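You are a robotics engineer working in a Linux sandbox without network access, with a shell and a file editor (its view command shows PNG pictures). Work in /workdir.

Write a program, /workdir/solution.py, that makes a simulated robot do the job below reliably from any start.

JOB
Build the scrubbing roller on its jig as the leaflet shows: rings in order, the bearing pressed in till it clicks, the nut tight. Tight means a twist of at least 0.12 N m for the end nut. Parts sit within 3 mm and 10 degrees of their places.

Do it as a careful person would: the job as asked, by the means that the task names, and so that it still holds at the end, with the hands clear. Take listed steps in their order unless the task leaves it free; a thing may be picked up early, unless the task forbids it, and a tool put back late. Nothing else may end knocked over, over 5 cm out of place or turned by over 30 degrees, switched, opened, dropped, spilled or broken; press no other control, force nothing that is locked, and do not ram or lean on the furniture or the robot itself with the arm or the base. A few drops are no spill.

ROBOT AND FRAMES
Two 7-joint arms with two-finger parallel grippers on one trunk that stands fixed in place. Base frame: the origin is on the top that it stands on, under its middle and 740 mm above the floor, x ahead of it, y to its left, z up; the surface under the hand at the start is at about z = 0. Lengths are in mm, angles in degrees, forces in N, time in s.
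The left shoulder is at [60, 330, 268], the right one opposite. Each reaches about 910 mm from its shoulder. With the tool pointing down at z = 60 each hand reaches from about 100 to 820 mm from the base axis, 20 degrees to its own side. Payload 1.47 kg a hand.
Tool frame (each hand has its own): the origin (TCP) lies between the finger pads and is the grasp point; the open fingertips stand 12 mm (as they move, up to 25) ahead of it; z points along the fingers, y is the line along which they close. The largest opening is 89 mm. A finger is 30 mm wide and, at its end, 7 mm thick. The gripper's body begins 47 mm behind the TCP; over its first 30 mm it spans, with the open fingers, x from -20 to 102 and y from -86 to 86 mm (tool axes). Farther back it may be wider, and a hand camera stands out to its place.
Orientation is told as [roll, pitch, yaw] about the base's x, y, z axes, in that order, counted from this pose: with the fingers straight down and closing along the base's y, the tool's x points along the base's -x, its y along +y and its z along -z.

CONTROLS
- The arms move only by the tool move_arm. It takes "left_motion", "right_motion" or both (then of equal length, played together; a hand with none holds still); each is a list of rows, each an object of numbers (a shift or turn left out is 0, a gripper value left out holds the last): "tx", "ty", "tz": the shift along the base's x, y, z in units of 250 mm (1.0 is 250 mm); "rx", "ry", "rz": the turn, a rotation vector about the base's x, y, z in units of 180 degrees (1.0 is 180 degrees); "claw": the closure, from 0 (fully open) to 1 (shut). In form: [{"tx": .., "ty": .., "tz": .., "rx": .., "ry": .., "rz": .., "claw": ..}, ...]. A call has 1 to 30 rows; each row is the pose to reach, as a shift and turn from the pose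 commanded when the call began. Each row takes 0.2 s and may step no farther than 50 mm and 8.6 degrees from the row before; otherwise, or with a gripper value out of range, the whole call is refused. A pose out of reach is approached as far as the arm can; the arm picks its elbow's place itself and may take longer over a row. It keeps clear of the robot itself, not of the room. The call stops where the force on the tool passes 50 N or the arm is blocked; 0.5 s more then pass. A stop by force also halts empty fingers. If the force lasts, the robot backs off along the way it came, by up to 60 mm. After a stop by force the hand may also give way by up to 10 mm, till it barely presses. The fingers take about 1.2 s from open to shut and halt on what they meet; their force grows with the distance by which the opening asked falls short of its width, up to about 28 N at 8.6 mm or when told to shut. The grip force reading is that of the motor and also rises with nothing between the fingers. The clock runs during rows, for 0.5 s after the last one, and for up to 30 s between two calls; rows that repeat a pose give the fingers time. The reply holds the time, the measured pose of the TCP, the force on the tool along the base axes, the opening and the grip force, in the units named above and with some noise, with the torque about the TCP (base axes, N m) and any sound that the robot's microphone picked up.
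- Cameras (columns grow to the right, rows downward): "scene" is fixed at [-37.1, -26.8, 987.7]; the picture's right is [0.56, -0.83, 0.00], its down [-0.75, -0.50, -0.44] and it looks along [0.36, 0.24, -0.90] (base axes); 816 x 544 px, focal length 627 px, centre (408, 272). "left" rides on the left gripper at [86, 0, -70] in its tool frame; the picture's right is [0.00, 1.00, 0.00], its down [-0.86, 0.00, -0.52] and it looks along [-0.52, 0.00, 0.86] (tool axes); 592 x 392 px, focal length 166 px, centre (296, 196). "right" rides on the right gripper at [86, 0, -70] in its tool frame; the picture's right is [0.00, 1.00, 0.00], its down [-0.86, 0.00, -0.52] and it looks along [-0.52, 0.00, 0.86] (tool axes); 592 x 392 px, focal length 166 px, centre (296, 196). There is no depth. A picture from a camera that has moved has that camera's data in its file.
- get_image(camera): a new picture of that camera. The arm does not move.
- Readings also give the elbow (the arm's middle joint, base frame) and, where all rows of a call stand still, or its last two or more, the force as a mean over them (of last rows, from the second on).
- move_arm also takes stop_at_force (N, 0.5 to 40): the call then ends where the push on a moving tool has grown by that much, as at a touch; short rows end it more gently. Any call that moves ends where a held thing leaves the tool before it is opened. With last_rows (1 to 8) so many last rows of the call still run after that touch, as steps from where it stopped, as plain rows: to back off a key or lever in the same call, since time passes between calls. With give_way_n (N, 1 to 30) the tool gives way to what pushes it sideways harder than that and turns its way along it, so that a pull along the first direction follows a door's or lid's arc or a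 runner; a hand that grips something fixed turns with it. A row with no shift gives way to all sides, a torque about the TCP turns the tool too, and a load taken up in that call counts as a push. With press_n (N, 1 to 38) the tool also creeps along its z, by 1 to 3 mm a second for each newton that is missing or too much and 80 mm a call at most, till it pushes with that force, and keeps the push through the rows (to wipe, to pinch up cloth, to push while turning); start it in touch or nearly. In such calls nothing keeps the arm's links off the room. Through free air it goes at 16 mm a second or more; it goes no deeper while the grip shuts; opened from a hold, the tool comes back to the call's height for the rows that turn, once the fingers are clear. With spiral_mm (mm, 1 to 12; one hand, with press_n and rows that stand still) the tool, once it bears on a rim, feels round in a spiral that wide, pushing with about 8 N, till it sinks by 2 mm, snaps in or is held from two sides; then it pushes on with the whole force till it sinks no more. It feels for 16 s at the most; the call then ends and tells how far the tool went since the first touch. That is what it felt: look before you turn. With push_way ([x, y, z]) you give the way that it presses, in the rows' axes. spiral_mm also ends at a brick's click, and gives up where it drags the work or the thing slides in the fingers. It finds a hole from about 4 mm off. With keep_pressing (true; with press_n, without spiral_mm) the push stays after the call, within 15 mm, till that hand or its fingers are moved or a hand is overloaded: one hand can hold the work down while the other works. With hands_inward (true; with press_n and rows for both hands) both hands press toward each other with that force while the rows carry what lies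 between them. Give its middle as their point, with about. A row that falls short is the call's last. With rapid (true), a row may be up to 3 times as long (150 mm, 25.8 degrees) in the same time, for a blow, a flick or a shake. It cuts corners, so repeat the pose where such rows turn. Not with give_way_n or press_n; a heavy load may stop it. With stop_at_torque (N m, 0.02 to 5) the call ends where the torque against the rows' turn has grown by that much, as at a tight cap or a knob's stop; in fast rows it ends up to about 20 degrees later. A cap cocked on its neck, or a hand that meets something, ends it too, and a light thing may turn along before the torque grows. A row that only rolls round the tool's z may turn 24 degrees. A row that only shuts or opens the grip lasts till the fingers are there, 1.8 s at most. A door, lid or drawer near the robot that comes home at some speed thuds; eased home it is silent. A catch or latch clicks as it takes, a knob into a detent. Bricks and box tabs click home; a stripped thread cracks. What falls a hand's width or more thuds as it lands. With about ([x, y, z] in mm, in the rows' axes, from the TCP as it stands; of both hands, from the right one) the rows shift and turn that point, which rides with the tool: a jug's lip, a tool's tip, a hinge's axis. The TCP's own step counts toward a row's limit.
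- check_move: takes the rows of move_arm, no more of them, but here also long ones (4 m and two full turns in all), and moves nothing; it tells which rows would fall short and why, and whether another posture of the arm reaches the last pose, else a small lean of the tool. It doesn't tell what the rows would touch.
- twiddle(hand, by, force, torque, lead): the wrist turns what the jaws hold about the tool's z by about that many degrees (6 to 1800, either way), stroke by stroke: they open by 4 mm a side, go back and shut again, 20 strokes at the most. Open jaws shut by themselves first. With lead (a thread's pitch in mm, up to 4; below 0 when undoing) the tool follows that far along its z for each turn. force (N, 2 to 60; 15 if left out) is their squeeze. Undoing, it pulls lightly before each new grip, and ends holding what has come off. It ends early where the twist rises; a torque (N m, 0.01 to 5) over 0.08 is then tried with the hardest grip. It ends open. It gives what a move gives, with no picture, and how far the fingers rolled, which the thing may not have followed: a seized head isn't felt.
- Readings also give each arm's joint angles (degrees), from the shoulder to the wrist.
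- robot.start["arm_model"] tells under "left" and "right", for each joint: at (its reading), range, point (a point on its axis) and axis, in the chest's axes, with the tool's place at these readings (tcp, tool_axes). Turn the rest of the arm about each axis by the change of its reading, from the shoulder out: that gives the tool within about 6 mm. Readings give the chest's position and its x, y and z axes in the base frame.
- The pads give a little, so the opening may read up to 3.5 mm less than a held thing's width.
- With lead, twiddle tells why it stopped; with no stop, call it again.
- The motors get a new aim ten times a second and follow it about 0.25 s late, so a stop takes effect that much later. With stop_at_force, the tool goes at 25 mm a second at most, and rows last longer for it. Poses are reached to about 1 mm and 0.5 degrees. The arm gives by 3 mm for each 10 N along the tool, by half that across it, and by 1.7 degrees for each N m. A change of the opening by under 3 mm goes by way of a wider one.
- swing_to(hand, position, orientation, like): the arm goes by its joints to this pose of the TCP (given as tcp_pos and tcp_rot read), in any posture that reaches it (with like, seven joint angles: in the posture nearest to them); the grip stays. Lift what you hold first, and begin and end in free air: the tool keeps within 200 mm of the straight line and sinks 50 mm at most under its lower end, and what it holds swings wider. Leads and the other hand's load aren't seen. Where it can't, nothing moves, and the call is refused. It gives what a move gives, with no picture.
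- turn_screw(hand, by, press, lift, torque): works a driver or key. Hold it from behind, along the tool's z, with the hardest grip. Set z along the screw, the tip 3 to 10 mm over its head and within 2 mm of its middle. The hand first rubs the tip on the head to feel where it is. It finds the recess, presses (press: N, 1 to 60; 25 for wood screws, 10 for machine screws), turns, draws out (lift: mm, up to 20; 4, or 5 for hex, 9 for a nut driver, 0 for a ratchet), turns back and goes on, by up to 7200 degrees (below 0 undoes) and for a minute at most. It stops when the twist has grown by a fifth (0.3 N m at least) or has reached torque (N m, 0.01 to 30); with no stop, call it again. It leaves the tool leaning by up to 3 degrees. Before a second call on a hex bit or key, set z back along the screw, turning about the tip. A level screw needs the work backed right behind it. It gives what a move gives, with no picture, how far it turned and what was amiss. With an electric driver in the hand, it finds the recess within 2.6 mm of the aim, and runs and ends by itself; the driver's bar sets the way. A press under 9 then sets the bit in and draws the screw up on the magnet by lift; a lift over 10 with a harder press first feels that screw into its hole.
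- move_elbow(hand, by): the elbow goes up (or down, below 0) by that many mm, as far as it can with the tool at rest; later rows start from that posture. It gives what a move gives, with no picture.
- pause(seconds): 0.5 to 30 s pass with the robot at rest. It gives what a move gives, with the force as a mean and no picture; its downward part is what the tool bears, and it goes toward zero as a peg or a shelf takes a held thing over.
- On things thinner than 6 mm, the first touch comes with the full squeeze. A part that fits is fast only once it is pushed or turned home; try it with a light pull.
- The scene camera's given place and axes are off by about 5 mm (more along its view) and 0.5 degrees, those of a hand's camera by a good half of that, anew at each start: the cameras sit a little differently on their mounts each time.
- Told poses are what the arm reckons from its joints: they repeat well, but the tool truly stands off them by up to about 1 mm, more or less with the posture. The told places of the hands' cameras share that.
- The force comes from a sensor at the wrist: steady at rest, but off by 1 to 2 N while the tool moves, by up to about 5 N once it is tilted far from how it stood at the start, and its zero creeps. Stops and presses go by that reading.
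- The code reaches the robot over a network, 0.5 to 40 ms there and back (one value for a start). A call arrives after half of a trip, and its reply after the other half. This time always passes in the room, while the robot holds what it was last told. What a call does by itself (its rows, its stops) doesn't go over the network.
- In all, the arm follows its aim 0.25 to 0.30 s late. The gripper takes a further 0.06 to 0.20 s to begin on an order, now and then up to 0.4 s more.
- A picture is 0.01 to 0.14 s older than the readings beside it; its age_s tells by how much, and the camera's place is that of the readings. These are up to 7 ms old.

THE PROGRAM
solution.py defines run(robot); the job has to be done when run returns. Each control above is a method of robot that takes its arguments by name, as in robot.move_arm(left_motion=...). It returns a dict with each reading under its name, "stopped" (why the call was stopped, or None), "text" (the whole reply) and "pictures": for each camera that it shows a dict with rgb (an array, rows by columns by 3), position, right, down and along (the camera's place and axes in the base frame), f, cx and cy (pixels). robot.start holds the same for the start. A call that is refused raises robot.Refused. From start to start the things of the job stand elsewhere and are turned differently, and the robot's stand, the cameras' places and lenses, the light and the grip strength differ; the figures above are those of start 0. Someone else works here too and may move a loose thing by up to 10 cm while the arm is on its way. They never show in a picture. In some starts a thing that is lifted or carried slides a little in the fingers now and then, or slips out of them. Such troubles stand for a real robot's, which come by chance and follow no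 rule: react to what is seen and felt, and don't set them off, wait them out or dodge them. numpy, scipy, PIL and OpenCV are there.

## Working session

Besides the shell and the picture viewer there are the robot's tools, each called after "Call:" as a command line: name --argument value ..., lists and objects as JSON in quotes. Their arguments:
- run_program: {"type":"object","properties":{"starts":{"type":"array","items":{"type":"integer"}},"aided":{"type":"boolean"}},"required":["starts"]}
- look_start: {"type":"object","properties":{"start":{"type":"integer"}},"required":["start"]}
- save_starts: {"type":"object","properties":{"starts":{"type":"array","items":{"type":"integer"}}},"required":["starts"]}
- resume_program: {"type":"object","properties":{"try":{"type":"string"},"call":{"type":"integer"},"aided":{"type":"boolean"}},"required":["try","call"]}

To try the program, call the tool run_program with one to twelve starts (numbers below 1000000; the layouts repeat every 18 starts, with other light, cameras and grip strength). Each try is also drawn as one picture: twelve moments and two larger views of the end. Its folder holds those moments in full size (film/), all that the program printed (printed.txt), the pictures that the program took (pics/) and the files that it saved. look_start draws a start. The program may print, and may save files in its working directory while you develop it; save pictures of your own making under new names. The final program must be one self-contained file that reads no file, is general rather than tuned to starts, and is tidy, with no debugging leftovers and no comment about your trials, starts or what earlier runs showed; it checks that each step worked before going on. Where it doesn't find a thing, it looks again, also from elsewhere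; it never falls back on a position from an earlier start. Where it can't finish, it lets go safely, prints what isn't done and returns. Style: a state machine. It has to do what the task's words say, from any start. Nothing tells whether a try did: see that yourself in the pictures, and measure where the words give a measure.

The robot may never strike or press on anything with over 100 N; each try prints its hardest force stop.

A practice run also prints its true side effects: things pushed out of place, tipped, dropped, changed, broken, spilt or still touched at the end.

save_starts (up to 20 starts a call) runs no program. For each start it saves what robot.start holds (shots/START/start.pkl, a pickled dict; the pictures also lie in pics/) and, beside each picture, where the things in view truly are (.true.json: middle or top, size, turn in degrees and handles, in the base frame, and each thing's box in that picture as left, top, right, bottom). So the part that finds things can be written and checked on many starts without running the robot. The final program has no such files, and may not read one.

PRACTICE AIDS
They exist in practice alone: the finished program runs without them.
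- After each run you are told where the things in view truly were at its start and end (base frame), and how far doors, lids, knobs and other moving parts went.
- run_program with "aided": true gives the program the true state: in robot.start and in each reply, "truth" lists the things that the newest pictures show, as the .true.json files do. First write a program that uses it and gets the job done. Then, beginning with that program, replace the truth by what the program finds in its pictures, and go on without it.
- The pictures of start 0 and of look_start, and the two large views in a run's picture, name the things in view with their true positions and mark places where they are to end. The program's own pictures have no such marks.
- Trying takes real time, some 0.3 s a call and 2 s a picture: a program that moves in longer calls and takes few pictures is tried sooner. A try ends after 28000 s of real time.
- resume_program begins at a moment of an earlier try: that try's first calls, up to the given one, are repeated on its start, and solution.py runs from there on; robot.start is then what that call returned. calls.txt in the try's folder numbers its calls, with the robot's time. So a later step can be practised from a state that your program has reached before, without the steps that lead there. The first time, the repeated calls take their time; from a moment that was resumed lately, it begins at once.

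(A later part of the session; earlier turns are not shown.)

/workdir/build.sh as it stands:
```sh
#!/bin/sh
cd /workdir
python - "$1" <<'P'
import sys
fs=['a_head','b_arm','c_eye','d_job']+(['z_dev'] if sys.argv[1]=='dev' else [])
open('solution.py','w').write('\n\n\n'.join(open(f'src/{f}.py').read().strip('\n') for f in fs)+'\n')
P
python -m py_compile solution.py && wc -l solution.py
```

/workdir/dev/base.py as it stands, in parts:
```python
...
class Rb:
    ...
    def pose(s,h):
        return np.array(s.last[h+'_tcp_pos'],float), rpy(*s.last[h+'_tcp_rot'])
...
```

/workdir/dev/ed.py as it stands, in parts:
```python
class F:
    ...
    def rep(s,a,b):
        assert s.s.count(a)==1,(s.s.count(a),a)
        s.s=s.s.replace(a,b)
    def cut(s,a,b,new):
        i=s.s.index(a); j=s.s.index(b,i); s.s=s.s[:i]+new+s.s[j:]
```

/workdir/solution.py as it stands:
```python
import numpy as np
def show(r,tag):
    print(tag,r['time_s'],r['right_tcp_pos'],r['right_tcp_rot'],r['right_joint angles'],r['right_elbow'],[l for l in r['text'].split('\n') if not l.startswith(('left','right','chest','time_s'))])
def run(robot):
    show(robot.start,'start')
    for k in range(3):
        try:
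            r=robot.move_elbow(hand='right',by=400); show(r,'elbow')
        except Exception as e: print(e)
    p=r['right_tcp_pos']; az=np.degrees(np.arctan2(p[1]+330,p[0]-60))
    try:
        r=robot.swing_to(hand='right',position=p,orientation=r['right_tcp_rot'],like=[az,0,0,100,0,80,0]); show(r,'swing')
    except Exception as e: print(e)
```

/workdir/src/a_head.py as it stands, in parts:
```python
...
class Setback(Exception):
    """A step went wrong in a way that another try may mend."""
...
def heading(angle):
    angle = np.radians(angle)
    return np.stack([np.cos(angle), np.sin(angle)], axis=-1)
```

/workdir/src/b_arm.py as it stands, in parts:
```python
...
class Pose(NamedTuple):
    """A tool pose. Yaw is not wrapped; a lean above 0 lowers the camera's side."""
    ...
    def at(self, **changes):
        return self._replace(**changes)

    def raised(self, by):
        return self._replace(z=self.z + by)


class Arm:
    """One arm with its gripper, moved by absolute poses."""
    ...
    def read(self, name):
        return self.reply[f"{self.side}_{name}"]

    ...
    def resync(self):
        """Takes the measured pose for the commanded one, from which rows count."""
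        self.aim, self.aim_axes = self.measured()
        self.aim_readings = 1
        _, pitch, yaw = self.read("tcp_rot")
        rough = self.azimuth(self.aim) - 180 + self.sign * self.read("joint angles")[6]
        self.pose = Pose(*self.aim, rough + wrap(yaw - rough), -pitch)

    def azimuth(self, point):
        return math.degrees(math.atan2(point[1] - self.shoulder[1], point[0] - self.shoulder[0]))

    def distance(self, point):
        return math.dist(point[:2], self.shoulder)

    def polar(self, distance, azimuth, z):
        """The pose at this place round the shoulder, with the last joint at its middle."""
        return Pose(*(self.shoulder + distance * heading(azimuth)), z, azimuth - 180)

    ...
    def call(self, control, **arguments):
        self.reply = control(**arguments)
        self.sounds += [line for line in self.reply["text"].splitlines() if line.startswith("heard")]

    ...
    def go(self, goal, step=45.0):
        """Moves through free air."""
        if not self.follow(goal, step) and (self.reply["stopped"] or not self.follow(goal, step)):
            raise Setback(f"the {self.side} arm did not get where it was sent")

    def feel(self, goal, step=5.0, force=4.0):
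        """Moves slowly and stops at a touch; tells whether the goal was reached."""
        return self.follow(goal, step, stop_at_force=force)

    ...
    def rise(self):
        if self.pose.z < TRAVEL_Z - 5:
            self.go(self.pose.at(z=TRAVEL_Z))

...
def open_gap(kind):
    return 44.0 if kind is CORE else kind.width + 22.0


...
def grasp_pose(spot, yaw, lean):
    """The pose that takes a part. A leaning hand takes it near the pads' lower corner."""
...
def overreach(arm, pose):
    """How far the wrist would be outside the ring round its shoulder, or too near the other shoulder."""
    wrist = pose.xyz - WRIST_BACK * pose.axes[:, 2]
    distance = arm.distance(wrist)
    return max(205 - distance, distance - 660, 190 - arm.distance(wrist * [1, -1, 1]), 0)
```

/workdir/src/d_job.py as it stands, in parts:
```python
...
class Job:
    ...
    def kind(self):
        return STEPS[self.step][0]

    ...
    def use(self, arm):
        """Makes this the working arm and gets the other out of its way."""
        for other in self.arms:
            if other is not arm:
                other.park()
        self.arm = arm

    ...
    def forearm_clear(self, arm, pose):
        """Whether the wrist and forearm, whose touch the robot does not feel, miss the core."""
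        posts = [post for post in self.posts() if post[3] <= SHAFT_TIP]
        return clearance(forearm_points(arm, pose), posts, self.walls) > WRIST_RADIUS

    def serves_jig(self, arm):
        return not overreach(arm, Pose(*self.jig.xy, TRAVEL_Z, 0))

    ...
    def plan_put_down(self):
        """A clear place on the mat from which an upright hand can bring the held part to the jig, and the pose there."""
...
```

```bash
cd /workdir; tail -2 runs/022_start49/calls.txt; cat > dev/exp_posture.py <<'P'


def run(robot):
    import random
    R=random.Random(1)
    arm=Arm(robot,'right'); jig=np.array([350.,-200.])
    def off():
        e=np.array(arm.read('elbow'))[:2]-arm.shoulder; return round(float(e@heading(arm.azimuth(arm.pose.xy)+90)))
    def j(): return ' '.join(f'{a:.0f}' for a in arm.read('joint angles'))+f' off {off()}'
    print(j())
    n=0
    while n<26:
        d=R.choice([R.uniform(205,260),R.uniform(205,620)]); az=R.uniform(-50,75); tw=R.uniform(-100,100)
        p=arm.polar(d,az,25); p=p.at(yaw=p.yaw+tw)
        if math.dist(p.xy,jig)<170 or p.x>480 or p.x<130 or math.hypot(*p.xy)<200 or p.y<-560 or p.y>120: continue
        n+=1
        try:
            arm.go(p.at(z=258)); a=j(); ok=arm.feel(p,step=10,force=5); b=j(); arm.rise()
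            arm.go(Pose(*jig,258,arm.azimuth(jig)-180)); 
            print(f'd {d:.0f} az {az:.0f} tw {tw:.0f} | {a} | {b} {"" if ok else "SHORT"} | {j()}')
        except Setback as e: print(e, j())
P
cat src/a_head.py src/b_arm.py dev/exp_posture.py > solution.py
```

```text
468 858.5 s move_arm
469 862.6 s move_arm
```

Call:
resume_program --try "022_start49" --call 469

```text
start 49: the program ran to its end; ended at 1330 s after 104 calls; force stops 0; side effects: none; picture: runs/024_start49/film.png
truly, at the start (base frame, mm): roller core middle [390.0, -350.0, 94.0], turned -41.0 degrees; climbing ring middle [251.0, -262.0, 8.0], turned 68.0 degrees; blue brush ring middle [154.0, -17.0, 9.0], turned -60.0 degrees; yellow brush ring middle [242.0, 108.0, 9.0], turned 53.0 degrees; blue brush ring middle [420.0, -17.0, 9.0], turned 35.0 degrees; blue brush ring middle [502.0, -435.0, 9.0], turned 17.0 degrees; yellow brush ring middle [153.0, -261.0, 9.0], turned -60.0 degrees; blue brush ring middle [276.0, -87.0, 9.0], turned 135.0 degrees; climbing ring middle [160.0, -147.0, 8.0], turned 18.0 degrees; end disc middle [251.0, 9.0, 8.0], turned -159.0 degrees; roller bearing middle [522.0, 12.0, 4.0], turned -77.0 degrees; end nut middle [299.0, -481.0, 8.0], turned 20.0 degrees; roller leaflet middle [665.0, -196.0, 133.0], turned -91.0 degrees; carton of skimmer baskets middle [655.0, -600.0, 70.0], turned -94.0 degrees; carton of backwash hose middle [655.0, 250.0, 40.0], turned -92.0 degrees
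truly, at the end (base frame, mm): climbing ring middle [350.0, -200.0, 42.0], turned -154.0 degrees; blue brush ring middle [350.0, -200.0, 113.0], turned -93.0 degrees; yellow brush ring middle [350.0, -200.0, 131.0], turned 27.0 degrees; blue brush ring middle [350.0, -200.0, 95.0], turned 27.0 degrees; blue brush ring middle [350.0, -200.0, 149.0], turned -153.0 degrees; yellow brush ring middle [350.0, -200.0, 77.0], turned -38.0 degrees; blue brush ring middle [350.0, -200.0, 59.0], turned 146.0 degrees; climbing ring middle [350.0, -200.0, 166.0], turned -34.0 degrees; end disc middle [350.0, -200.0, 182.0], turned -154.0 degrees; roller bearing middle [350.0, -200.0, 189.0], turned -101.0 degrees; end nut middle [350.0, -200.0, 202.0], turned -25.0 degrees; thrust collar middle [235.0, 588.0, 4.0], turned -90.0 degrees; spider gasket middle [275.0, 695.0, 9.0], turned -70.0 degrees; roller leaflet middle [665.0, -196.0, 133.0], turned -91.0 degrees; valve rotor middle [290.0, 490.0, 50.0], turned -60.0 degrees; filter valve body middle [371.0, 870.0, 41.0], turned -90.0 degrees

d 255 az 62 tw 95 | 68 -46 -5 149 -4 76 -91 off -23 | 69 -13 -8 172 -6 21 -91 off -10  | 25 -32 -1 141 -1 70 1 off -2
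d 233 az -12 tw 18 | 9 -53 -15 152 -12 81 -4 off -86 | 7 -19 -27 176 -22 23 -4 off -39  | 26 -31 -2 141 -1 70 1 off -6
d 218 az 58 tw 60 | 60 -54 -2 153 -2 81 -58 off -9 | 59 -22 -2 179 -2 22 -58 off -3  | 26 -31 -2 140 -1 71 1 off -5
d 219 az -7 tw -86 | -12 -55 4 153 3 81 82 off 23 | -11 -21 7 179 6 22 82 off 10  | 27 -31 -2 140 -1 71 1 off -6
d 226 az -18 tw -49 | -10 -53 -6 152 -5 80 55 off -33 | -11 -20 -10 178 -9 22 55 off -15  | 27 -31 -2 140 -1 71 1 off -7
d 246 az 59 tw -39 | 38 -50 16 150 13 79 25 off 86 | 39 -16 27 174 20 22 25 off 35  | 26 -31 -2 141 -1 70 1 off -5
d 227 az -25 tw -34 | -10 -53 -10 152 -8 81 44 off -60 | -12 -20 -18 177 -16 23 45 off -27  | 27 -31 -2 140 -2 71 1 off -7
d 362 az 64 tw 68 | 61 -22 3 134 1 68 -69 off 6 | 60 5 5 151 -1 24 -67 off -2  | 26 -32 -2 141 -1 70 1 off -6
d 234 az -42 tw -92 | -32 -51 -7 152 -6 79 98 off -40 | -34 -18 -11 176 -9 21 97 off -16  | 27 -31 -2 141 -2 71 2 off -8
d 212 az -16 tw -34 | -5 -57 -8 154 -7 83 42 off -52 | -8 -24 -14 180 -14 23 42 off -23  | 28 -31 -3 141 -2 70 2 off -9
d 311 az -7 tw -42 | 3 -33 -8 142 -5 71 47 off -28 | 3 -3 -11 162 -2 21 43 off -3  | 29 -32 -4 141 -2 70 2 off -11
d 228 az -27 tw 57 | 11 -60 -26 151 -22 86 -32 off -158 | 11 -25 -53 175 -44 28 -28 off -90  | 29 -31 -4 140 -2 71 2 off -13
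d 272 az -29 tw -52 | -13 -43 -13 147 -9 75 61 off -56 | -11 -10 -21 169 -10 21 58 off -19  | 29 -31 -4 140 -2 71 2 off -14
d 227 az 64 tw 94 | 74 -53 -7 152 -6 80 -88 off -42 | 72 -20 -12 178 -11 22 -88 off -17  | 29 -31 -4 140 -2 71 2 off -13
d 239 az -19 tw -96 | -18 -49 -1 151 -1 78 97 off -5 | -19 -16 -0 176 -0 21 96 off -1  | 30 -31 -4 141 -2 70 2 off -13
d 505 az 53 tw 25 | 45 6 8 105 -1 69 -24 off -3 | 48 25 5 121 -4 34 -22 off -10  | 30 -32 -5 141 -3 70 3 off -15
d 242 az -28 tw -13 | -4 -51 -18 150 -14 80 28 off -94 | -5 -17 -30 174 -23 22 28 off -41  | 31 -32 -6 141 -3 70 3 off -18
d 214 az -18 tw -87 | -16 -56 -2 154 -1 82 89 off -8 | -17 -23 -2 180 -2 23 88 off -3  | 31 -31 -6 141 -3 71 3 off -19
d 369 az -29 tw -3 | 4 -24 -29 132 -12 69 13 off -62 | 5 7 -32 150 10 24 -5 off 23  | 32 -31 -6 141 -4 71 4 off -20
d 249 az -42 tw -29 | -14 -51 -21 150 -16 80 47 off -110 | -13 -16 -37 172 -26 22 46 off -47  | 33 -31 -8 141 -4 71 4 off -23
d 236 az -21 tw -99 | -17 -50 -3 151 -2 79 101 off -16 | -17 -17 -5 176 -4 21 101 off -7  | 33 -32 -7 141 -4 70 4 off -23
```

```bash
cd /workdir; awk '/^\[3\] find/{p=1} /^\[4\] find/{p=0} p' runs/022_start49/dev.txt | cut -c1-210 | grep -v pic# | head -50; echo; grep -n -B6 "met something" runs/022_start46/dev.txt runs/022_start49/dev.txt | cut -c1-300
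```

```text
[3] find yellow brush ring  
[3] choose   
[3] approach  [160.0, -264.0, 0.0, 0.0] 
    280 r [352.1, -199.4, 258.1] [-0.1, 0.0, -153.3] F [0.1, -0.1, 0.1] gap 78.5  
    282 r [160.2, -263.8, 258.1] [-0.1, -21.6, -146.3] F [0.6, -0.1, -0.7] gap 78.5  
[3] approach  [150.0, -256.5, 0.0, 0.0] 
    283 r [160.5, -263.7, 258.3] [-0.1, -21.9, -146.3] F [0.5, -0.3, -0.8] gap 78.5  
    284 r [149.7, -257.3, 258.4] [-0.1, -21.8, -140.7] F [0.3, -0.1, -1.0] gap 78.5  
[3] close_in   
    291 r [152.6, -256.7, 100.0] [-0.2, -21.9, -140.8] F [0.2, -0.4, -0.9] gap 78.5 {'stop_at_force': 5} 
    295 r [153.5, -258.7, 27.1] [-0.2, -22.2, -140.8] F [0.5, 0.1, -0.9] gap 78.5 {'stop_at_force': 5} 
[3] take  [153.7, -258.1, 0.0, 3.0] 
    297 r [153.3, -258.8, 27.1] [-0.2, -22.2, -140.7] F [0.4, -0.2, -0.5] gap 55.9  
[3] set_aside   
    299 r [153.2, -257.8, 257.6] [-0.1, -22.1, -140.8] F [0.6, 0.0, -0.9] gap 55.9  
    300 r [299.9, -359.2, 257.7] [0.2, -22.2, -142.1] F [0.4, -0.1, -1.1] gap 56.4  
    309 r [299.8, -359.0, 51.8] [0.2, -22.2, -141.7] F [0.6, -0.1, -0.9] gap 56.4 {'stop_at_force': 4.0} 
    312 r [299.7, -359.1, 33.5] [0.1, -22.2, -141.7] F [0.0, 0.0, 0.0] gap 56.4 {'stop_at_force': 4.0} ['stopped in row 9 (right hand): the force on the tool changed by as much as was asked; the commanded pose 
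    313 r [299.6, -359.1, 33.5] [0.1, -22.2, -141.7] F [0.4, -0.2, -0.5] gap 78.5  
    314 r [300.1, -359.0, 258.7] [-0.1, -21.8, -141.9] F [0.6, -0.2, -0.6] gap 78.5  
[3] approach  [300.0, -359.0, 0.0, 0.0] 
    315 r [300.1, -359.2, 258.3] [-0.1, -22.1, -141.9] F [0.4, -0.1, -0.9] gap 78.5  
    317 r [300.4, -358.8, 257.7] [0.1, 0.0, 173.2] F [0.4, 0.1, 0.2] gap 78.5  
[3] close_in   
    326 r [300.0, -358.7, 63.3] [0.0, -0.1, 173.3] F [0.2, 0.1, 0.3] gap 78.5 {'stop_at_force': 5} 
    328 r [301.3, -358.2, 23.2] [0.1, -0.1, 173.3] F [0.1, 0.2, 0.2] gap 78.5 {'stop_at_force': 5} 
[3] take  [300.4, -358.2, 0.0, 3.0] 
    330 r [301.3, -358.1, 23.4] [0.0, -0.1, 173.3] F [0.2, -0.1, 0.3] gap 56.9  
[3] carry   
    333 r [301.1, -358.1, 258.5] [0.1, -0.1, 173.3] F [0.2, 0.1, -0.3] gap 56.9  
    336 r [350.8, -198.8, 258.1] [0.2, 0.1, -156.8] F [0.0, -0.1, -0.1] gap 56.9  
[3] line_up   
[3] fit_ring  [-0.3, 0.1, 0.0, 186.8, 351.0, -199.0] 
    338 r [350.8, -198.9, 231.1] [-0.2, -0.1, -152.4] F [0.2, 0.0, 0.0] gap 56.9 {'stop_at_force': 4.0} 
    343 r [351.2, -199.1, 158.6] [-0.2, -0.1, -152.4] F [0.0, -0.1, -0.2] gap 56.9 {'stop_at_force': 4.0} 
    344 r [351.2, -199.1, 158.6] [-0.2, -0.1, -152.4] F [0.1, 0.0, 0.1] gap 78.5  
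[3] check   (real 286s)
The yellow brush ring is in place.
    346 r [350.6, -199.2, 258.4] [-0.2, 0.1, -152.4] F [0.0, -0.1, -0.2] gap 78.5  

runs/022_start46/dev.txt-117-    189 r [172.6, -640.0, 330.3] [0.0, 0.0, 110.0] F [0.2, 0.0, 0.6] gap 79.4  
runs/022_start46/dev.txt-118-    195 r [393.0, 99.3, 269.0] [0.2, 0.0, -178.8] F [0.1, 0.4, 0.4] gap 78.7  
runs/022_start46/dev.txt-119-    196 r [220.9, 228.5, 258.0] [0.2, -0.1, -166.1] F [-0.1, 0.0, 0.5] gap 78.7  
runs/022_start46/dev.txt-120-    pic#23 right 
runs/022_start46/dev.txt-121-[2] close_in   
runs/022_start46/dev.txt-122-    199 r [221.2, 228.1, 211.8] [-0.1, -0.2, -165.8] F [-0.1, -0.3, 0.6] gap 79.4 {'stop_at_force': 5} 
runs/022_start46/dev.txt:123:Setback: the hand met something on its way to the blue brush ring.
--
runs/022_start49/dev.txt-101-    pic#20 right 
runs/022_start49/dev.txt-102-[1] close_in   
runs/022_start49/dev.txt-103-    180 r [249.8, -260.8, 258.1] [0.2, 0.1, -175.0] F [0.2, 0.1, -0.1] gap 79.2 {'stop_at_force': 4.0} 
runs/022_start49/dev.txt-104-    188 r [249.6, -261.4, 63.3] [0.1, 0.1, -174.5] F [0.3, -0.1, 0.4] gap 79.2 {'stop_at_force': 5} 
runs/022_start49/dev.txt-105-    pic#21 right 
runs/022_start49/dev.txt-106-    190 r [250.7, -261.0, 51.0] [0.1, 0.1, -174.5] F [0.2, -0.1, 0.1] gap 79.2 {'stop_at_force': 5} 
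runs/022_start49/dev.txt:107:Setback: the hand met something on its way to the climbing ring.
```

```bash
cd /workdir; cat dev/ed.py; python - <<'P'
import sys; sys.path.insert(0,'dev')
from ed import F
with F('a_head') as f:
    f.rep('''TOOL_DOWN = np.diag([-1.0, 1.0, -1.0])
''','''TOOL_DOWN = np.diag([-1.0, 1.0, -1.0])
PLAIN_JOINTS = (0, -30, 0, 130, 0, 80, 0)  # the hand straight ahead of its shoulder, the elbow up
''')
with F('b_arm') as f:
    f.rep('''    def park(self):
''','''    def straighten(self):
        """Brings back an elbow that has strayed to the side, as it can after a joint was at its end."""
        if abs(self.read("joint angles")[2]) < 45:
            return
        self.rise()
        self.call(self.robot.move_elbow, hand=self.side, by=400)
        self.resync()
        self.go(self.polar(330, 0, 330))
        self.call(self.robot.swing_to, hand=self.side, position=self.read("tcp_pos"),
                  orientation=self.read("tcp_rot"), like=list(PLAIN_JOINTS))
        self.resync()

    def park(self):
''')
    f.rep("max(205 - distance, distance - 660, 190 - arm.distance(wrist * [1, -1, 1]), 0)","max(216 - distance, distance - 660, 215 - arm.distance(wrist * [1, -1, 1]), 0)")
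with F('d_job') as f:
    f.cut('''    def plan_grasp(self, spot):''','''    def plan_put_down(self):''','''    def grasp_cost(self, arm, pose, spot):
        """How poor a grasp is: tight room weighs most, then reach, a lean and a change of hands."""
        room, beyond = self.room(pose, open_gap(spot.kind), spot), overreach(arm, pose)
        twist = pose.yaw - arm.azimuth(spot.xy) + 180
        failures = sum(side == arm.side and bad.lean == pose.lean and math.dist(bad.xy, pose.xy) < 25
                       and abs(bad.yaw - pose.yaw) < 35 for side, bad in self.bad_grasps)
        return (3 * max(22 - room, 0) + 12 * max(5 - room, 0) + 80 * failures
                + (50 + 3 * beyond) * bool(beyond) + (30 + abs(pose.lean)) * bool(pose.lean)
                + 40 * (not self.serves_jig(arm)) + 6 * (arm is not self.arm)
                + 0.03 * abs(twist) + 0.02 * arm.distance(spot.xy))

    def plan_grasp(self, spot):
        """Picks the arm and the pose that take a part with the most room, upright if that will do."""
        twists, leans = (range(-105, 106, 15), (0,)) if spot.kind is CORE else (range(-150, 151, 15), LEANS)
        options = [(arm, grasp_pose(spot, arm.azimuth(spot.xy) - 180 + twist, lean))
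                   for arm, twist, lean in itertools.product(self.arms, twists, leans)]
        options = [option for option in options if overreach(*option) < 50 and self.forearm_clear(*option)]
        for arm, pose in sorted(options, key=lambda option: self.grasp_cost(*option, spot))[:60]:
            self.use(arm)
            arm.straighten()
            if arm.can(pose.at(z=TRAVEL_Z), pose.raised(60), pose):
                return pose
        self.bad_spots.append(spot)
        raise Setback(f"no hand reaches the {spot.kind.name}")

''')
with F('a_head') as f:
    f.rep('''MAX_TRIES, MAX_STATES''','''LEANS = (0, 14, -14, 22, -22, 30, -30)
MAX_TRIES, MAX_STATES''')
with F('z_dev') as f:
    f.rep("""'gap',r[side+'_finger_gap'],""","""'gap',r[side+'_finger_gap'],'J3',round(r[side+'_joint angles'][2]),n if n in('swing_to','move_elbow') else '',""")
P
sed -n '/def grasp_cost/,/def plan_put_down/p' src/d_job.py | tail -8; ./build.sh dev
```

```text
class F:
    def __init__(s,n): s.n='/workdir/src/'+n+'.py'; s.s=open(s.n).read()
    def __enter__(s): return s
    def __exit__(s,t,*a):
        if t is None: open(s.n,'w').write(s.s)
    def rep(s,a,b):
        assert s.s.count(a)==1,(s.s.count(a),a)
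        s.s=s.s.replace(a,b)
    def cut(s,a,b,new):
        i=s.s.index(a); j=s.s.index(b,i); s.s=s.s[:i]+new+s.s[j:]
            self.use(arm)
            arm.straighten()
            if arm.can(pose.at(z=TRAVEL_Z), pose.raised(60), pose):
                return pose
        self.bad_spots.append(spot)
        raise Setback(f"no hand reaches the {spot.kind.name}")

    def plan_put_down(self):
1421 solution.py
```

Call:
run_program --starts '[40,48,49,46,31,43,45,47,51,52,53,54]' --aided true

```text
start 40: the program ran to its end; ended at 841 s after 357 calls; force stops 0; side effects: none; picture: runs/025_start40/film.png
truly, at the start (base frame, mm): roller core middle [482.0, 54.0, 94.0], turned -73.0 degrees; climbing ring middle [286.0, 135.0, 8.0], turned 2.0 degrees; blue brush ring middle [227.0, -134.0, 9.0], turned -141.0 degrees; yellow brush ring middle [286.0, -39.0, 9.0], turned 13.0 degrees; blue brush ring middle [467.0, 308.0, 9.0], turned -172.0 degrees; blue brush ring middle [408.0, -173.0, 9.0], turned 103.0 degrees; yellow brush ring middle [163.0, -261.0, 9.0], turned 125.0 degrees; blue brush ring middle [335.0, 241.0, 9.0], turned 173.0 degrees; climbing ring middle [173.0, 144.0, 8.0], turned 57.0 degrees; end disc middle [302.0, 322.0, 8.0], turned -1.0 degrees; roller bearing middle [347.0, 394.0, 4.0], turned -126.0 degrees; end nut middle [400.0, 119.0, 8.0], turned 35.0 degrees; roller leaflet middle [644.0, 63.0, 133.0], turned -92.0 degrees; carton of skimmer baskets middle [655.0, -350.0, 70.0], turned -94.0 degrees; carton of backwash hose middle [655.0, 500.0, 40.0], turned -92.0 degrees
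truly, at the end (base frame, mm): climbing ring middle [350.0, 50.0, 42.0], turned -93.0 degrees; blue brush ring middle [350.0, 50.0, 113.0], turned -152.0 degrees; yellow brush ring middle [350.0, 50.0, 77.0], turned 85.0 degrees; blue brush ring middle [350.0, 50.0, 149.0], turned -154.0 degrees; blue brush ring middle [350.0, 50.0, 95.0], turned 84.0 degrees; yellow brush ring middle [350.0, 50.0, 131.0], turned 150.0 degrees; blue brush ring middle [350.0, 50.0, 59.0], turned 147.0 degrees; climbing ring middle [350.0, 50.0, 166.0], turned 27.0 degrees; end disc middle [350.0, 50.0, 182.0], turned -33.0 degrees; roller bearing middle [350.0, 50.0, 189.0], turned -157.0 degrees; end nut middle [350.0, 50.0, 202.0], turned -16.0 degrees; valve rotor middle [290.0, 740.0, 50.0], turned -60.0 degrees; thrust collar middle [235.0, 838.0, 4.0], turned -90.0 degrees; valve lid middle [459.0, 755.0, 28.0], turned -90.0 degrees
Setback: the roller core has shifted in the hand.
Setback: the blue brush ring is not under the hand.
The roller is built: rings in order, bearing clicked in, nut tight.

start 48: the program ran to its end; ended at 867 s after 365 calls; force stops 0; side effects: none; picture: runs/025_start48/film.png
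truly, at the start (base frame, mm): roller core middle [496.0, -31.0, 94.0], turned -119.0 degrees; climbing ring middle [365.0, 327.0, 8.0], turned 121.0 degrees; blue brush ring middle [266.0, 419.0, 9.0], turned 106.0 degrees; yellow brush ring middle [184.0, 217.0, 9.0], turned -63.0 degrees; blue brush ring middle [115.0, 440.0, 9.0], turned 174.0 degrees; blue brush ring middle [317.0, -134.0, 9.0], turned 168.0 degrees; yellow brush ring middle [225.0, 101.0, 9.0], turned 114.0 degrees; blue brush ring middle [470.0, 376.0, 9.0], turned -35.0 degrees; climbing ring middle [469.0, -173.0, 8.0], turned 142.0 degrees; end disc middle [509.0, 200.0, 8.0], turned 106.0 degrees; roller bearing middle [497.0, 298.0, 4.0], turned -30.0 degrees; end nut middle [426.0, 242.0, 8.0], turned -26.0 degrees; roller leaflet middle [664.0, 200.0, 133.0], turned -90.0 degrees; carton of skimmer baskets middle [655.0, -200.0, 70.0], turned -94.0 degrees
truly, at the end (base frame, mm): climbing ring middle [350.0, 200.0, 42.0], turned 84.0 degrees; blue brush ring middle [350.0, 200.0, 95.0], turned 23.0 degrees; yellow brush ring middle [350.0, 200.0, 131.0], turned -35.0 degrees; blue brush ring middle [350.0, 200.0, 149.0], turned 85.0 degrees; blue brush ring middle [350.0, 200.0, 113.0], turned -155.0 degrees; yellow brush ring middle [350.0, 200.0, 77.0], turned 145.0 degrees; blue brush ring middle [350.0, 200.0, 59.0], turned -35.0 degrees; climbing ring middle [350.0, 200.0, 166.0], turned 146.0 degrees; end disc middle [350.0, 200.0, 182.0], turned 145.0 degrees; roller bearing middle [350.0, 200.0, 189.0], turned 119.0 degrees; end nut middle [350.0, 200.0, 202.0], turned -90.0 degrees; valve rotor middle [290.0, 890.0, 50.0], turned -60.0 degrees
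Setback: the climbing ring is not under the hand.
The roller is built: rings in order, bearing clicked in, nut tight.

start 49: the program ran to its end; ended at 966 s after 433 calls; force stops 0; side effects: none; picture: runs/025_start49/film.png
truly, at the start (base frame, mm): roller core middle [390.0, -350.0, 94.0], turned -41.0 degrees; climbing ring middle [251.0, -262.0, 8.0], turned 68.0 degrees; blue brush ring middle [154.0, -17.0, 9.0], turned -60.0 degrees; yellow brush ring middle [242.0, 108.0, 9.0], turned 53.0 degrees; blue brush ring middle [420.0, -17.0, 9.0], turned 35.0 degrees; blue brush ring middle [502.0, -435.0, 9.0], turned 17.0 degrees; yellow brush ring middle [153.0, -261.0, 9.0], turned -60.0 degrees; blue brush ring middle [276.0, -87.0, 9.0], turned 135.0 degrees; climbing ring middle [160.0, -147.0, 8.0], turned 18.0 degrees; end disc middle [251.0, 9.0, 8.0], turned -159.0 degrees; roller bearing middle [522.0, 12.0, 4.0], turned -77.0 degrees; end nut middle [299.0, -481.0, 8.0], turned 20.0 degrees; roller leaflet middle [665.0, -196.0, 133.0], turned -91.0 degrees; carton of skimmer baskets middle [655.0, -600.0, 70.0], turned -94.0 degrees; carton of backwash hose middle [655.0, 250.0, 40.0], turned -92.0 degrees
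truly, at the end (base frame, mm): roller core middle [350.0, -200.0, 108.0], turned -33.0 degrees; climbing ring middle [350.0, -200.0, 42.0], turned 87.0 degrees; blue brush ring middle [350.0, -200.0, 113.0], turned -153.0 degrees; yellow brush ring middle [350.0, -200.0, 77.0], turned 28.0 degrees; blue brush ring middle [350.0, -200.0, 95.0], turned 28.0 degrees; blue brush ring middle [350.0, -200.0, 149.0], turned -153.0 degrees; yellow brush ring middle [350.0, -200.0, 131.0], turned 27.0 degrees; blue brush ring middle [350.0, -200.0, 59.0], turned 88.0 degrees; climbing ring middle [350.0, -200.0, 166.0], turned -33.0 degrees; end disc middle [350.0, -200.0, 182.0], turned -153.0 degrees; roller bearing middle [350.0, -200.0, 189.0], turned -103.0 degrees; end nut middle [350.0, -200.0, 202.0], turned -26.0 degrees; valve rotor middle [290.0, 490.0, 50.0], turned -60.0 degrees; valve lid middle [459.0, 505.0, 28.0], turned -90.0 degrees
Setback: the yellow brush ring slipped out of the hand.
Setback: the blue brush ring slipped out of the hand.
Setback: the climbing ring slipped out of the hand.
Setback: the climbing ring does not sit in its place.
The roller is built: rings in order, bearing clicked in, nut tight.

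start 46: the program ran to its end; ended at 857 s after 364 calls; force stops 0; side effects: none; picture: runs/025_start46/film.png
truly, at the start (base frame, mm): roller core middle [488.0, 21.0, 94.0], turned -68.0 degrees; climbing ring middle [402.0, 467.0, 8.0], turned 125.0 degrees; blue brush ring middle [222.0, 229.0, 9.0], turned -99.0 degrees; yellow brush ring middle [413.0, 279.0, 9.0], turned -163.0 degrees; blue brush ring middle [201.0, 376.0, 9.0], turned 116.0 degrees; blue brush ring middle [381.0, -5.0, 9.0], turned 10.0 degrees; yellow brush ring middle [473.0, -122.0, 9.0], turned -44.0 degrees; blue brush ring middle [103.0, 515.0, 9.0], turned 99.0 degrees; climbing ring middle [153.0, -19.0, 8.0], turned 135.0 degrees; end disc middle [501.0, 447.0, 8.0], turned 169.0 degrees; roller bearing middle [521.0, 291.0, 4.0], turned -56.0 degrees; end nut middle [511.0, 182.0, 8.0], turned -142.0 degrees; roller leaflet middle [664.0, 200.0, 133.0], turned -90.0 degrees; carton of backwash hose middle [655.0, 650.0, 40.0], turned -92.0 degrees; carton of skimmer baskets middle [655.0, -200.0, 70.0], turned -94.0 degrees
truly, at the end (base frame, mm): roller core middle [350.0, 200.0, 108.0], turned -33.0 degrees; climbing ring middle [350.0, 200.0, 42.0], turned 89.0 degrees; blue brush ring middle [350.0, 200.0, 59.0], turned -91.0 degrees; yellow brush ring middle [350.0, 200.0, 77.0], turned 147.0 degrees; blue brush ring middle [350.0, 200.0, 113.0], turned 88.0 degrees; blue brush ring middle [350.0, 200.0, 95.0], turned 27.0 degrees; yellow brush ring middle [350.0, 200.0, 131.0], turned -33.0 degrees; blue brush ring middle [350.0, 200.0, 149.0], turned -35.0 degrees; climbing ring middle [350.0, 200.0, 166.0], turned 150.0 degrees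; end disc middle [350.0, 200.0, 182.0], turned 88.0 degrees; roller bearing middle [350.0, 200.0, 189.0], turned -12.0 degrees; end nut middle [350.0, 200.0, 202.0], turned 131.0 degrees; valve rotor middle [290.0, 890.0, 50.0], turned -60.0 degrees
The roller is built: rings in order, bearing clicked in, nut tight.

start 31: the program ran to its end; ended at 802 s after 339 calls; force stops 0; side effects: none; picture: runs/025_start31/film.png
truly, at the start (base frame, mm): roller core middle [390.0, -350.0, 94.0], turned -41.0 degrees; climbing ring middle [251.0, -262.0, 8.0], turned 68.0 degrees; blue brush ring middle [154.0, -17.0, 9.0], turned -60.0 degrees; yellow brush ring middle [242.0, 108.0, 9.0], turned 53.0 degrees; blue brush ring middle [420.0, -17.0, 9.0], turned 35.0 degrees; blue brush ring middle [502.0, -436.0, 9.0], turned 17.0 degrees; yellow brush ring middle [153.0, -261.0, 9.0], turned -60.0 degrees; blue brush ring middle [276.0, -87.0, 9.0], turned 135.0 degrees; climbing ring middle [160.0, -147.0, 8.0], turned 18.0 degrees; end disc middle [251.0, 9.0, 8.0], turned -159.0 degrees; roller bearing middle [522.0, 12.0, 4.0], turned -77.0 degrees; end nut middle [298.0, -481.0, 8.0], turned 20.0 degrees; roller leaflet middle [665.0, -196.0, 133.0], turned -91.0 degrees; carton of backwash hose middle [655.0, 250.0, 40.0], turned -92.0 degrees; carton of skimmer baskets middle [655.0, -600.0, 70.0], turned -94.0 degrees
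truly, at the end (base frame, mm): roller core middle [350.0, -200.0, 108.0], turned -34.0 degrees; climbing ring middle [350.0, -200.0, 42.0], turned 86.0 degrees; blue brush ring middle [350.0, -200.0, 113.0], turned -95.0 degrees; yellow brush ring middle [350.0, -200.0, 131.0], turned 25.0 degrees; blue brush ring middle [350.0, -200.0, 95.0], turned 29.0 degrees; blue brush ring middle [350.0, -200.0, 149.0], turned -154.0 degrees; yellow brush ring middle [350.0, -200.0, 77.0], turned -34.0 degrees; blue brush ring middle [350.0, -200.0, 59.0], turned 86.0 degrees; climbing ring middle [350.0, -200.0, 166.0], turned -34.0 degrees; end disc middle [350.0, -200.0, 182.0], turned -156.0 degrees; roller bearing middle [350.0, -200.0, 189.0], turned -111.0 degrees; end nut middle [350.0, -200.0, 202.0], turned -24.0 degrees; thrust collar middle [235.0, 588.0, 4.0], turned -90.0 degrees; spider gasket middle [275.0, 695.0, 9.0], turned -70.0 degrees; valve rotor middle [290.0, 490.0, 50.0], turned -60.0 degrees; valve lid middle [459.0, 505.0, 28.0], turned -90.0 degrees
The roller is built: rings in order, bearing clicked in, nut tight.

start 43: the program ran to its end; ended at 719 s after 307 calls; force stops 0; side effects: none; picture: runs/025_start43/film.png
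truly, at the start (base frame, mm): roller core middle [334.0, 84.0, 94.0], turned 120.0 degrees; climbing ring middle [249.0, 466.0, 8.0], turned 149.0 degrees; blue brush ring middle [491.0, -92.0, 9.0], turned 99.0 degrees; yellow brush ring middle [227.0, 48.0, 9.0], turned -94.0 degrees; blue brush ring middle [452.0, 330.0, 9.0], turned 67.0 degrees; blue brush ring middle [321.0, 331.0, 9.0], turned 81.0 degrees; yellow brush ring middle [355.0, -32.0, 9.0], turned -99.0 degrees; blue brush ring middle [349.0, 430.0, 9.0], turned -160.0 degrees; climbing ring middle [355.0, -135.0, 8.0], turned -79.0 degrees; end disc middle [448.0, 71.0, 8.0], turned -119.0 degrees; roller bearing middle [358.0, 563.0, 4.0], turned -108.0 degrees; end nut middle [459.0, 201.0, 8.0], turned -74.0 degrees; roller leaflet middle [620.0, 220.0, 133.0], turned -90.0 degrees; carton of skimmer baskets middle [655.0, -200.0, 70.0], turned -94.0 degrees
truly, at the end (base frame, mm): roller core middle [350.0, 200.0, 108.0], turned 145.0 degrees; climbing ring middle [350.0, 200.0, 42.0], turned 84.0 degrees; blue brush ring middle [350.0, 200.0, 149.0], turned -95.0 degrees; yellow brush ring middle [350.0, 200.0, 77.0], turned -30.0 degrees; blue brush ring middle [350.0, 200.0, 95.0], turned -96.0 degrees; blue brush ring middle [350.0, 200.0, 59.0], turned -33.0 degrees; yellow brush ring middle [350.0, 200.0, 131.0], turned -97.0 degrees; blue brush ring middle [350.0, 200.0, 113.0], turned 144.0 degrees; climbing ring middle [350.0, 200.0, 166.0], turned -32.0 degrees; end disc middle [350.0, 200.0, 182.0], turned 26.0 degrees; roller bearing middle [350.0, 200.0, 189.0], turned 160.0 degrees; end nut middle [350.0, 200.0, 202.0], turned -59.0 degrees; valve rotor middle [290.0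, 890.0, 50.0], turned -60.0 degrees
Setback: the roller core has shifted in the hand.
The roller is built: rings in order, bearing clicked in, nut tight.

start 45: the program ran to its end; ended at 834 s after 373 calls; force stops 0; side effects: none; picture: runs/025_start45/film.png
truly, at the start (base frame, mm): roller core middle [441.0, -358.0, 94.0], turned 97.0 degrees; climbing ring middle [351.0, -388.0, 8.0], turned -70.0 degrees; blue brush ring middle [321.0, -563.0, 9.0], turned -68.0 degrees; yellow brush ring middle [210.0, 166.0, 9.0], turned -145.0 degrees; blue brush ring middle [345.0, 20.0, 9.0], turned -152.0 degrees; blue brush ring middle [228.0, -423.0, 9.0], turned -27.0 degrees; yellow brush ring middle [266.0, -97.0, 9.0], turned 71.0 degrees; blue brush ring middle [473.0, -229.0, 9.0], turned 149.0 degrees; climbing ring middle [196.0, -279.0, 8.0], turned 150.0 degrees; end disc middle [488.0, -44.0, 8.0], turned 20.0 degrees; roller bearing middle [442.0, -132.0, 4.0], turned 77.0 degrees; end nut middle [510.0, -367.0, 8.0], turned -67.0 degrees; roller leaflet middle [649.0, -190.0, 133.0], turned -89.0 degrees; carton of backwash hose middle [655.0, 250.0, 40.0], turned -92.0 degrees
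truly, at the end (base frame, mm): roller core middle [350.0, -200.0, 108.0], turned 148.0 degrees; climbing ring middle [350.0, -200.0, 42.0], turned -31.0 degrees; blue brush ring middle [350.0, -200.0, 149.0], turned -32.0 degrees; yellow brush ring middle [350.0, -200.0, 131.0], turned 145.0 degrees; blue brush ring middle [350.0, -200.0, 95.0], turned -151.0 degrees; blue brush ring middle [350.0, -200.0, 113.0], turned 25.0 degrees; yellow brush ring middle [350.0, -200.0, 77.0], turned 29.0 degrees; blue brush ring middle [350.0, -200.0, 59.0], turned -31.0 degrees; climbing ring middle [350.0, -200.0, 166.0], turned -90.0 degrees; end disc middle [350.0, -200.0, 182.0], turned 28.0 degrees; roller bearing middle [350.0, -200.0, 189.0], turned -17.0 degrees; end nut middle [350.0, -200.0, 202.0], turned -107.0 degrees; thrust collar middle [235.0, 588.0, 4.0], turned -90.0 degrees; spider gasket middle [275.0, 695.0, 9.0], turned -70.0 degrees; valve rotor middle [290.0, 490.0, 50.0], turned -60.0 degrees; filter valve body middle [371.0, 870.0, 41.0], turned -90.0 degrees
Setback: the jaws did not close well on the climbing ring.
The roller is built: rings in order, bearing clicked in, nut tight.

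start 47: the program ran to its end; ended at 812 s after 361 calls; force stops 0; side effects: none; picture: runs/025_start47/film.png
truly, at the start (base frame, mm): roller core middle [469.0, -243.0, 94.0], turned 95.0 degrees; climbing ring middle [133.0, -135.0, 8.0], turned -102.0 degrees; blue brush ring middle [457.0, -599.0, 9.0], turned -16.0 degrees; yellow brush ring middle [506.0, -24.0, 9.0], turned 16.0 degrees; blue brush ring middle [142.0, -26.0, 9.0], turned 58.0 degrees; blue brush ring middle [207.0, -431.0, 9.0], turned -62.0 degrees; yellow brush ring middle [116.0, -524.0, 9.0], turned -81.0 degrees; blue brush ring middle [183.0, -254.0, 9.0], turned 55.0 degrees; climbing ring middle [294.0, -185.0, 8.0], turned 127.0 degrees; end disc middle [229.0, -346.0, 8.0], turned 116.0 degrees; roller bearing middle [425.0, -408.0, 4.0], turned -72.0 degrees; end nut middle [305.0, -382.0, 8.0], turned 146.0 degrees; carton of backwash hose middle [655.0, 150.0, 40.0], turned -92.0 degrees; roller leaflet middle [634.0, -321.0, 133.0], turned -88.0 degrees; carton of skimmer baskets middle [655.0, -700.0, 70.0], turned -94.0 degrees
truly, at the end (base frame, mm): roller core middle [350.0, -300.0, 108.0], turned 88.0 degrees; climbing ring middle [350.0, -300.0, 166.0], turned -154.0 degrees; blue brush ring middle [350.0, -300.0, 113.0], turned 29.0 degrees; yellow brush ring middle [350.0, -300.0, 77.0], turned 89.0 degrees; blue brush ring middle [350.0, -300.0, 149.0], turned 28.0 degrees; blue brush ring middle [350.0, -300.0, 95.0], turned -31.0 degrees; yellow brush ring middle [350.0, -300.0, 131.0], turned 29.0 degrees; blue brush ring middle [350.0, -300.0, 59.0], turned 28.0 degrees; climbing ring middle [350.0, -300.0, 42.0], turned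 28.0 degrees; end disc middle [350.0, -300.0, 182.0], turned 150.0 degrees; roller bearing middle [350.0, -300.0, 189.0], turned -44.0 degrees; end nut middle [350.0, -300.0, 202.0], turned 169.0 degrees; valve rotor middle [290.0, 390.0, 50.0], turned -60.0 degrees
Setback: the hand met something on its way to the yellow brush ring.
The roller is built: rings in order, bearing clicked in, nut tight.

start 51: the program ran to its end; ended at 1869 s after 894 calls; force stops 0; side effects: none; picture: runs/025_start51/film.png
truly, at the start (base frame, mm): roller core middle [444.0, -112.0, 94.0], turned -80.0 degrees; climbing ring middle [178.0, -106.0, 8.0], turned -56.0 degrees; blue brush ring middle [181.0, -236.0, 9.0], turned 14.0 degrees; yellow brush ring middle [206.0, 436.0, 9.0], turned -108.0 degrees; blue brush ring middle [173.0, 214.0, 9.0], turned 103.0 degrees; blue brush ring middle [278.0, -20.0, 9.0], turned 167.0 degrees; yellow brush ring middle [397.0, -23.0, 9.0], turned -94.0 degrees; blue brush ring middle [454.0, 334.0, 9.0], turned 75.0 degrees; climbing ring middle [394.0, 215.0, 8.0], turned 178.0 degrees; end disc middle [481.0, 50.0, 8.0], turned -73.0 degrees; roller bearing middle [223.0, 106.0, 4.0], turned -127.0 degrees; end nut middle [513.0, -84.0, 8.0], turned 131.0 degrees; roller leaflet middle [664.0, 100.0, 133.0], turned -90.0 degrees; carton of skimmer baskets middle [655.0, -300.0, 70.0], turned -94.0 degrees
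truly, at the end (base frame, mm): roller core middle [350.0, 100.0, 108.0], turned -90.0 degrees; climbing ring middle [178.0, -106.0, 8.0], turned -56.0 degrees; blue brush ring middle [181.0, 119.0, 9.0], turned -29.0 degrees; yellow brush ring middle [350.0, 100.0, 131.0], turned -88.0 degrees; blue brush ring middle [350.0, 100.0, 95.0], turned 28.0 degrees; blue brush ring middle [350.0, 99.0, 59.0], turned -90.0 degrees; yellow brush ring middle [350.0, 100.0, 77.0], turned -95.0 degrees; blue brush ring middle [350.0, 99.0, 113.0], turned 91.0 degrees; climbing ring middle [350.0, 99.0, 42.0], turned -150.0 degrees; end disc middle [481.0, 50.0, 8.0], turned -73.0 degrees; roller bearing middle [223.0, 106.0, 4.0], turned -127.0 degrees; end nut middle [513.0, -84.0, 8.0], turned 131.0 degrees; valve rotor middle [290.0, 790.0, 50.0], turned -60.0 degrees
Setback: the blue brush ring slipped out of the hand.
Setback: the blue brush ring slipped out of the hand.
Setback: the blue brush ring slipped out of the hand.
Setback: the blue brush ring slipped out of the hand.
Giving up. Not done: blue brush ring, climbing ring, end disc, roller bearing, end nut

start 52: the program ran to its end; ended at 760 s after 350 calls; force stops 0; side effects: none; picture: runs/025_start52/film.png
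truly, at the start (base frame, mm): roller core middle [190.0, 95.0, 94.0], turned 90.0 degrees; climbing ring middle [477.0, 250.0, 8.0], turned -39.0 degrees; blue brush ring middle [502.0, -136.0, 9.0], turned 11.0 degrees; yellow brush ring middle [185.0, 189.0, 9.0], turned 111.0 degrees; blue brush ring middle [442.0, 394.0, 9.0], turned 177.0 degrees; blue brush ring middle [359.0, -104.0, 9.0], turned -106.0 degrees; yellow brush ring middle [376.0, -15.0, 9.0], turned -90.0 degrees; blue brush ring middle [432.0, 128.0, 9.0], turned 59.0 degrees; climbing ring middle [254.0, -4.0, 8.0], turned -156.0 degrees; end disc middle [461.0, 31.0, 8.0], turned 117.0 degrees; roller bearing middle [255.0, 176.0, 4.0], turned 7.0 degrees; end nut middle [470.0, -62.0, 8.0], turned -108.0 degrees; roller leaflet middle [666.0, 105.0, 133.0], turned -90.0 degrees; carton of backwash hose middle [655.0, 550.0, 40.0], turned -92.0 degrees; carton of skimmer baskets middle [655.0, -300.0, 70.0], turned -94.0 degrees
truly, at the end (base frame, mm): climbing ring middle [350.0, 100.0, 166.0], turned -153.0 degrees; blue brush ring middle [350.0, 100.0, 113.0], turned -88.0 degrees; yellow brush ring middle [350.0, 100.0, 131.0], turned 148.0 degrees; blue brush ring middle [350.0, 100.0, 149.0], turned 148.0 degrees; blue brush ring middle [350.0, 100.0, 95.0], turned -91.0 degrees; yellow brush ring middle [350.0, 100.0, 77.0], turned -92.0 degrees; blue brush ring middle [350.0, 100.0, 59.0], turned 88.0 degrees; climbing ring middle [350.0, 100.0, 42.0], turned -155.0 degrees; end disc middle [350.0, 100.0, 182.0], turned 149.0 degrees; roller bearing middle [350.0, 100.0, 189.0], turned 40.0 degrees; end nut middle [350.0, 100.0, 202.0], turned 156.0 degrees; valve rotor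 middle [290.0, 790.0, 50.0], turned -60.0 degrees
Setback: the climbing ring is not under the hand.
Setback: the blue brush ring is no longer where it was.
Setback: the blue brush ring is no longer where it was.
Setback: the climbing ring is not under the hand.
Setback: the end disc is no longer where it was.
Setback: the end nut is no longer where it was.
The roller is built: rings in order, bearing clicked in, nut tight.

start 53: the program ran to its end; ended at 852 s after 361 calls; force stops 0; side effects: none; picture: runs/025_start53/film.png
truly, at the start (base frame, mm): roller core middle [434.0, -25.0, 94.0], turned -55.0 degrees; climbing ring middle [327.0, 542.0, 8.0], turned 178.0 degrees; blue brush ring middle [224.0, 112.0, 9.0], turned -105.0 degrees; yellow brush ring middle [392.0, 292.0, 9.0], turned -56.0 degrees; blue brush ring middle [231.0, 372.0, 9.0], turned -33.0 degrees; blue brush ring middle [461.0, -127.0, 9.0], turned 121.0 degrees; yellow brush ring middle [269.0, -136.0, 9.0], turned 32.0 degrees; blue brush ring middle [458.0, 195.0, 9.0], turned 30.0 degrees; climbing ring middle [227.0, 226.0, 8.0], turned 154.0 degrees; end disc middle [314.0, 432.0, 8.0], turned 72.0 degrees; roller bearing middle [240.0, 298.0, 4.0], turned 11.0 degrees; end nut middle [501.0, 84.0, 8.0], turned -26.0 degrees; roller leaflet middle [652.0, 172.0, 133.0], turned -94.0 degrees; carton of backwash hose middle [655.0, 600.0, 40.0], turned -92.0 degrees; carton of skimmer baskets middle [655.0, -250.0, 70.0], turned -94.0 degrees; valve lid middle [459.0, 855.0, 28.0], turned -90.0 degrees
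truly, at the end (base frame, mm): roller core middle [350.0, 150.0, 108.0], turned -93.0 degrees; climbing ring middle [350.0, 150.0, 166.0], turned 88.0 degrees; blue brush ring middle [350.0, 150.0, 95.0], turned -93.0 degrees; yellow brush ring middle [350.0, 150.0, 77.0], turned -93.0 degrees; blue brush ring middle [350.0, 150.0, 113.0], turned -95.0 degrees; blue brush ring middle [350.0, 150.0, 149.0], turned 148.0 degrees; yellow brush ring middle [350.0, 150.0, 131.0], turned 29.0 degrees; blue brush ring middle [350.0, 150.0, 59.0], turned -94.0 degrees; climbing ring middle [350.0, 150.0, 42.0], turned -154.0 degrees; end disc middle [350.0, 150.0, 182.0], turned 88.0 degrees; roller bearing middle [350.0, 150.0, 189.0], turned -30.0 degrees; end nut middle [350.0, 150.0, 202.0], turned -124.0 degrees; valve rotor middle [290.0, 840.0, 50.0], turned -60.0 degrees; thrust collar middle [235.0, 938.0, 4.0], turned -90.0 degrees
Setback: the yellow brush ring is not under the hand.
The roller is built: rings in order, bearing clicked in, nut tight.

start 54: the program ran to its end; ended at 814 s after 339 calls; force stops 0; side effects: none; picture: runs/025_start54/film.png
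truly, at the start (base frame, mm): roller core middle [395.0, 89.0, 94.0], turned 165.0 degrees; climbing ring middle [457.0, 328.0, 8.0], turned -172.0 degrees; blue brush ring middle [197.0, 98.0, 9.0], turned -151.0 degrees; yellow brush ring middle [142.0, 234.0, 9.0], turned 89.0 degrees; blue brush ring middle [235.0, 248.0, 9.0], turned -62.0 degrees; blue brush ring middle [363.0, -171.0, 9.0], turned -142.0 degrees; yellow brush ring middle [361.0, -38.0, 9.0], turned 122.0 degrees; blue brush ring middle [185.0, 404.0, 9.0], turned 37.0 degrees; climbing ring middle [509.0, 82.0, 8.0], turned -73.0 degrees; end disc middle [321.0, 484.0, 8.0], turned 115.0 degrees; roller bearing middle [477.0, 154.0, 4.0], turned -13.0 degrees; end nut middle [305.0, 41.0, 8.0], turned 30.0 degrees; roller leaflet middle [662.0, 206.0, 133.0], turned -89.0 degrees; carton of skimmer baskets middle [655.0, -200.0, 70.0], turned -94.0 degrees
truly, at the end (base frame, mm): roller core middle [350.0, 200.0, 108.0], turned -152.0 degrees; climbing ring middle [350.0, 200.0, 42.0], turned 88.0 degrees; blue brush ring middle [350.0, 200.0, 95.0], turned -92.0 degrees; yellow brush ring middle [350.0, 200.0, 77.0], turned 84.0 degrees; blue brush ring middle [350.0, 200.0, 59.0], turned -87.0 degrees; blue brush ring middle [350.0, 200.0, 149.0], turned -90.0 degrees; yellow brush ring middle [350.0, 200.0, 131.0], turned 150.0 degrees; blue brush ring middle [350.0, 200.0, 113.0], turned -35.0 degrees; climbing ring middle [350.0, 200.0, 166.0], turned 31.0 degrees; end disc middle [350.0, 200.0, 182.0], turned 86.0 degrees; roller bearing middle [350.0, 200.0, 189.0], turned 85.0 degrees; end nut middle [350.0, 200.0, 202.0], turned -41.0 degrees; valve rotor middle [290.0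, 890.0, 50.0], turned -60.0 degrees
The roller is built: rings in order, bearing clicked in, nut tight.
```

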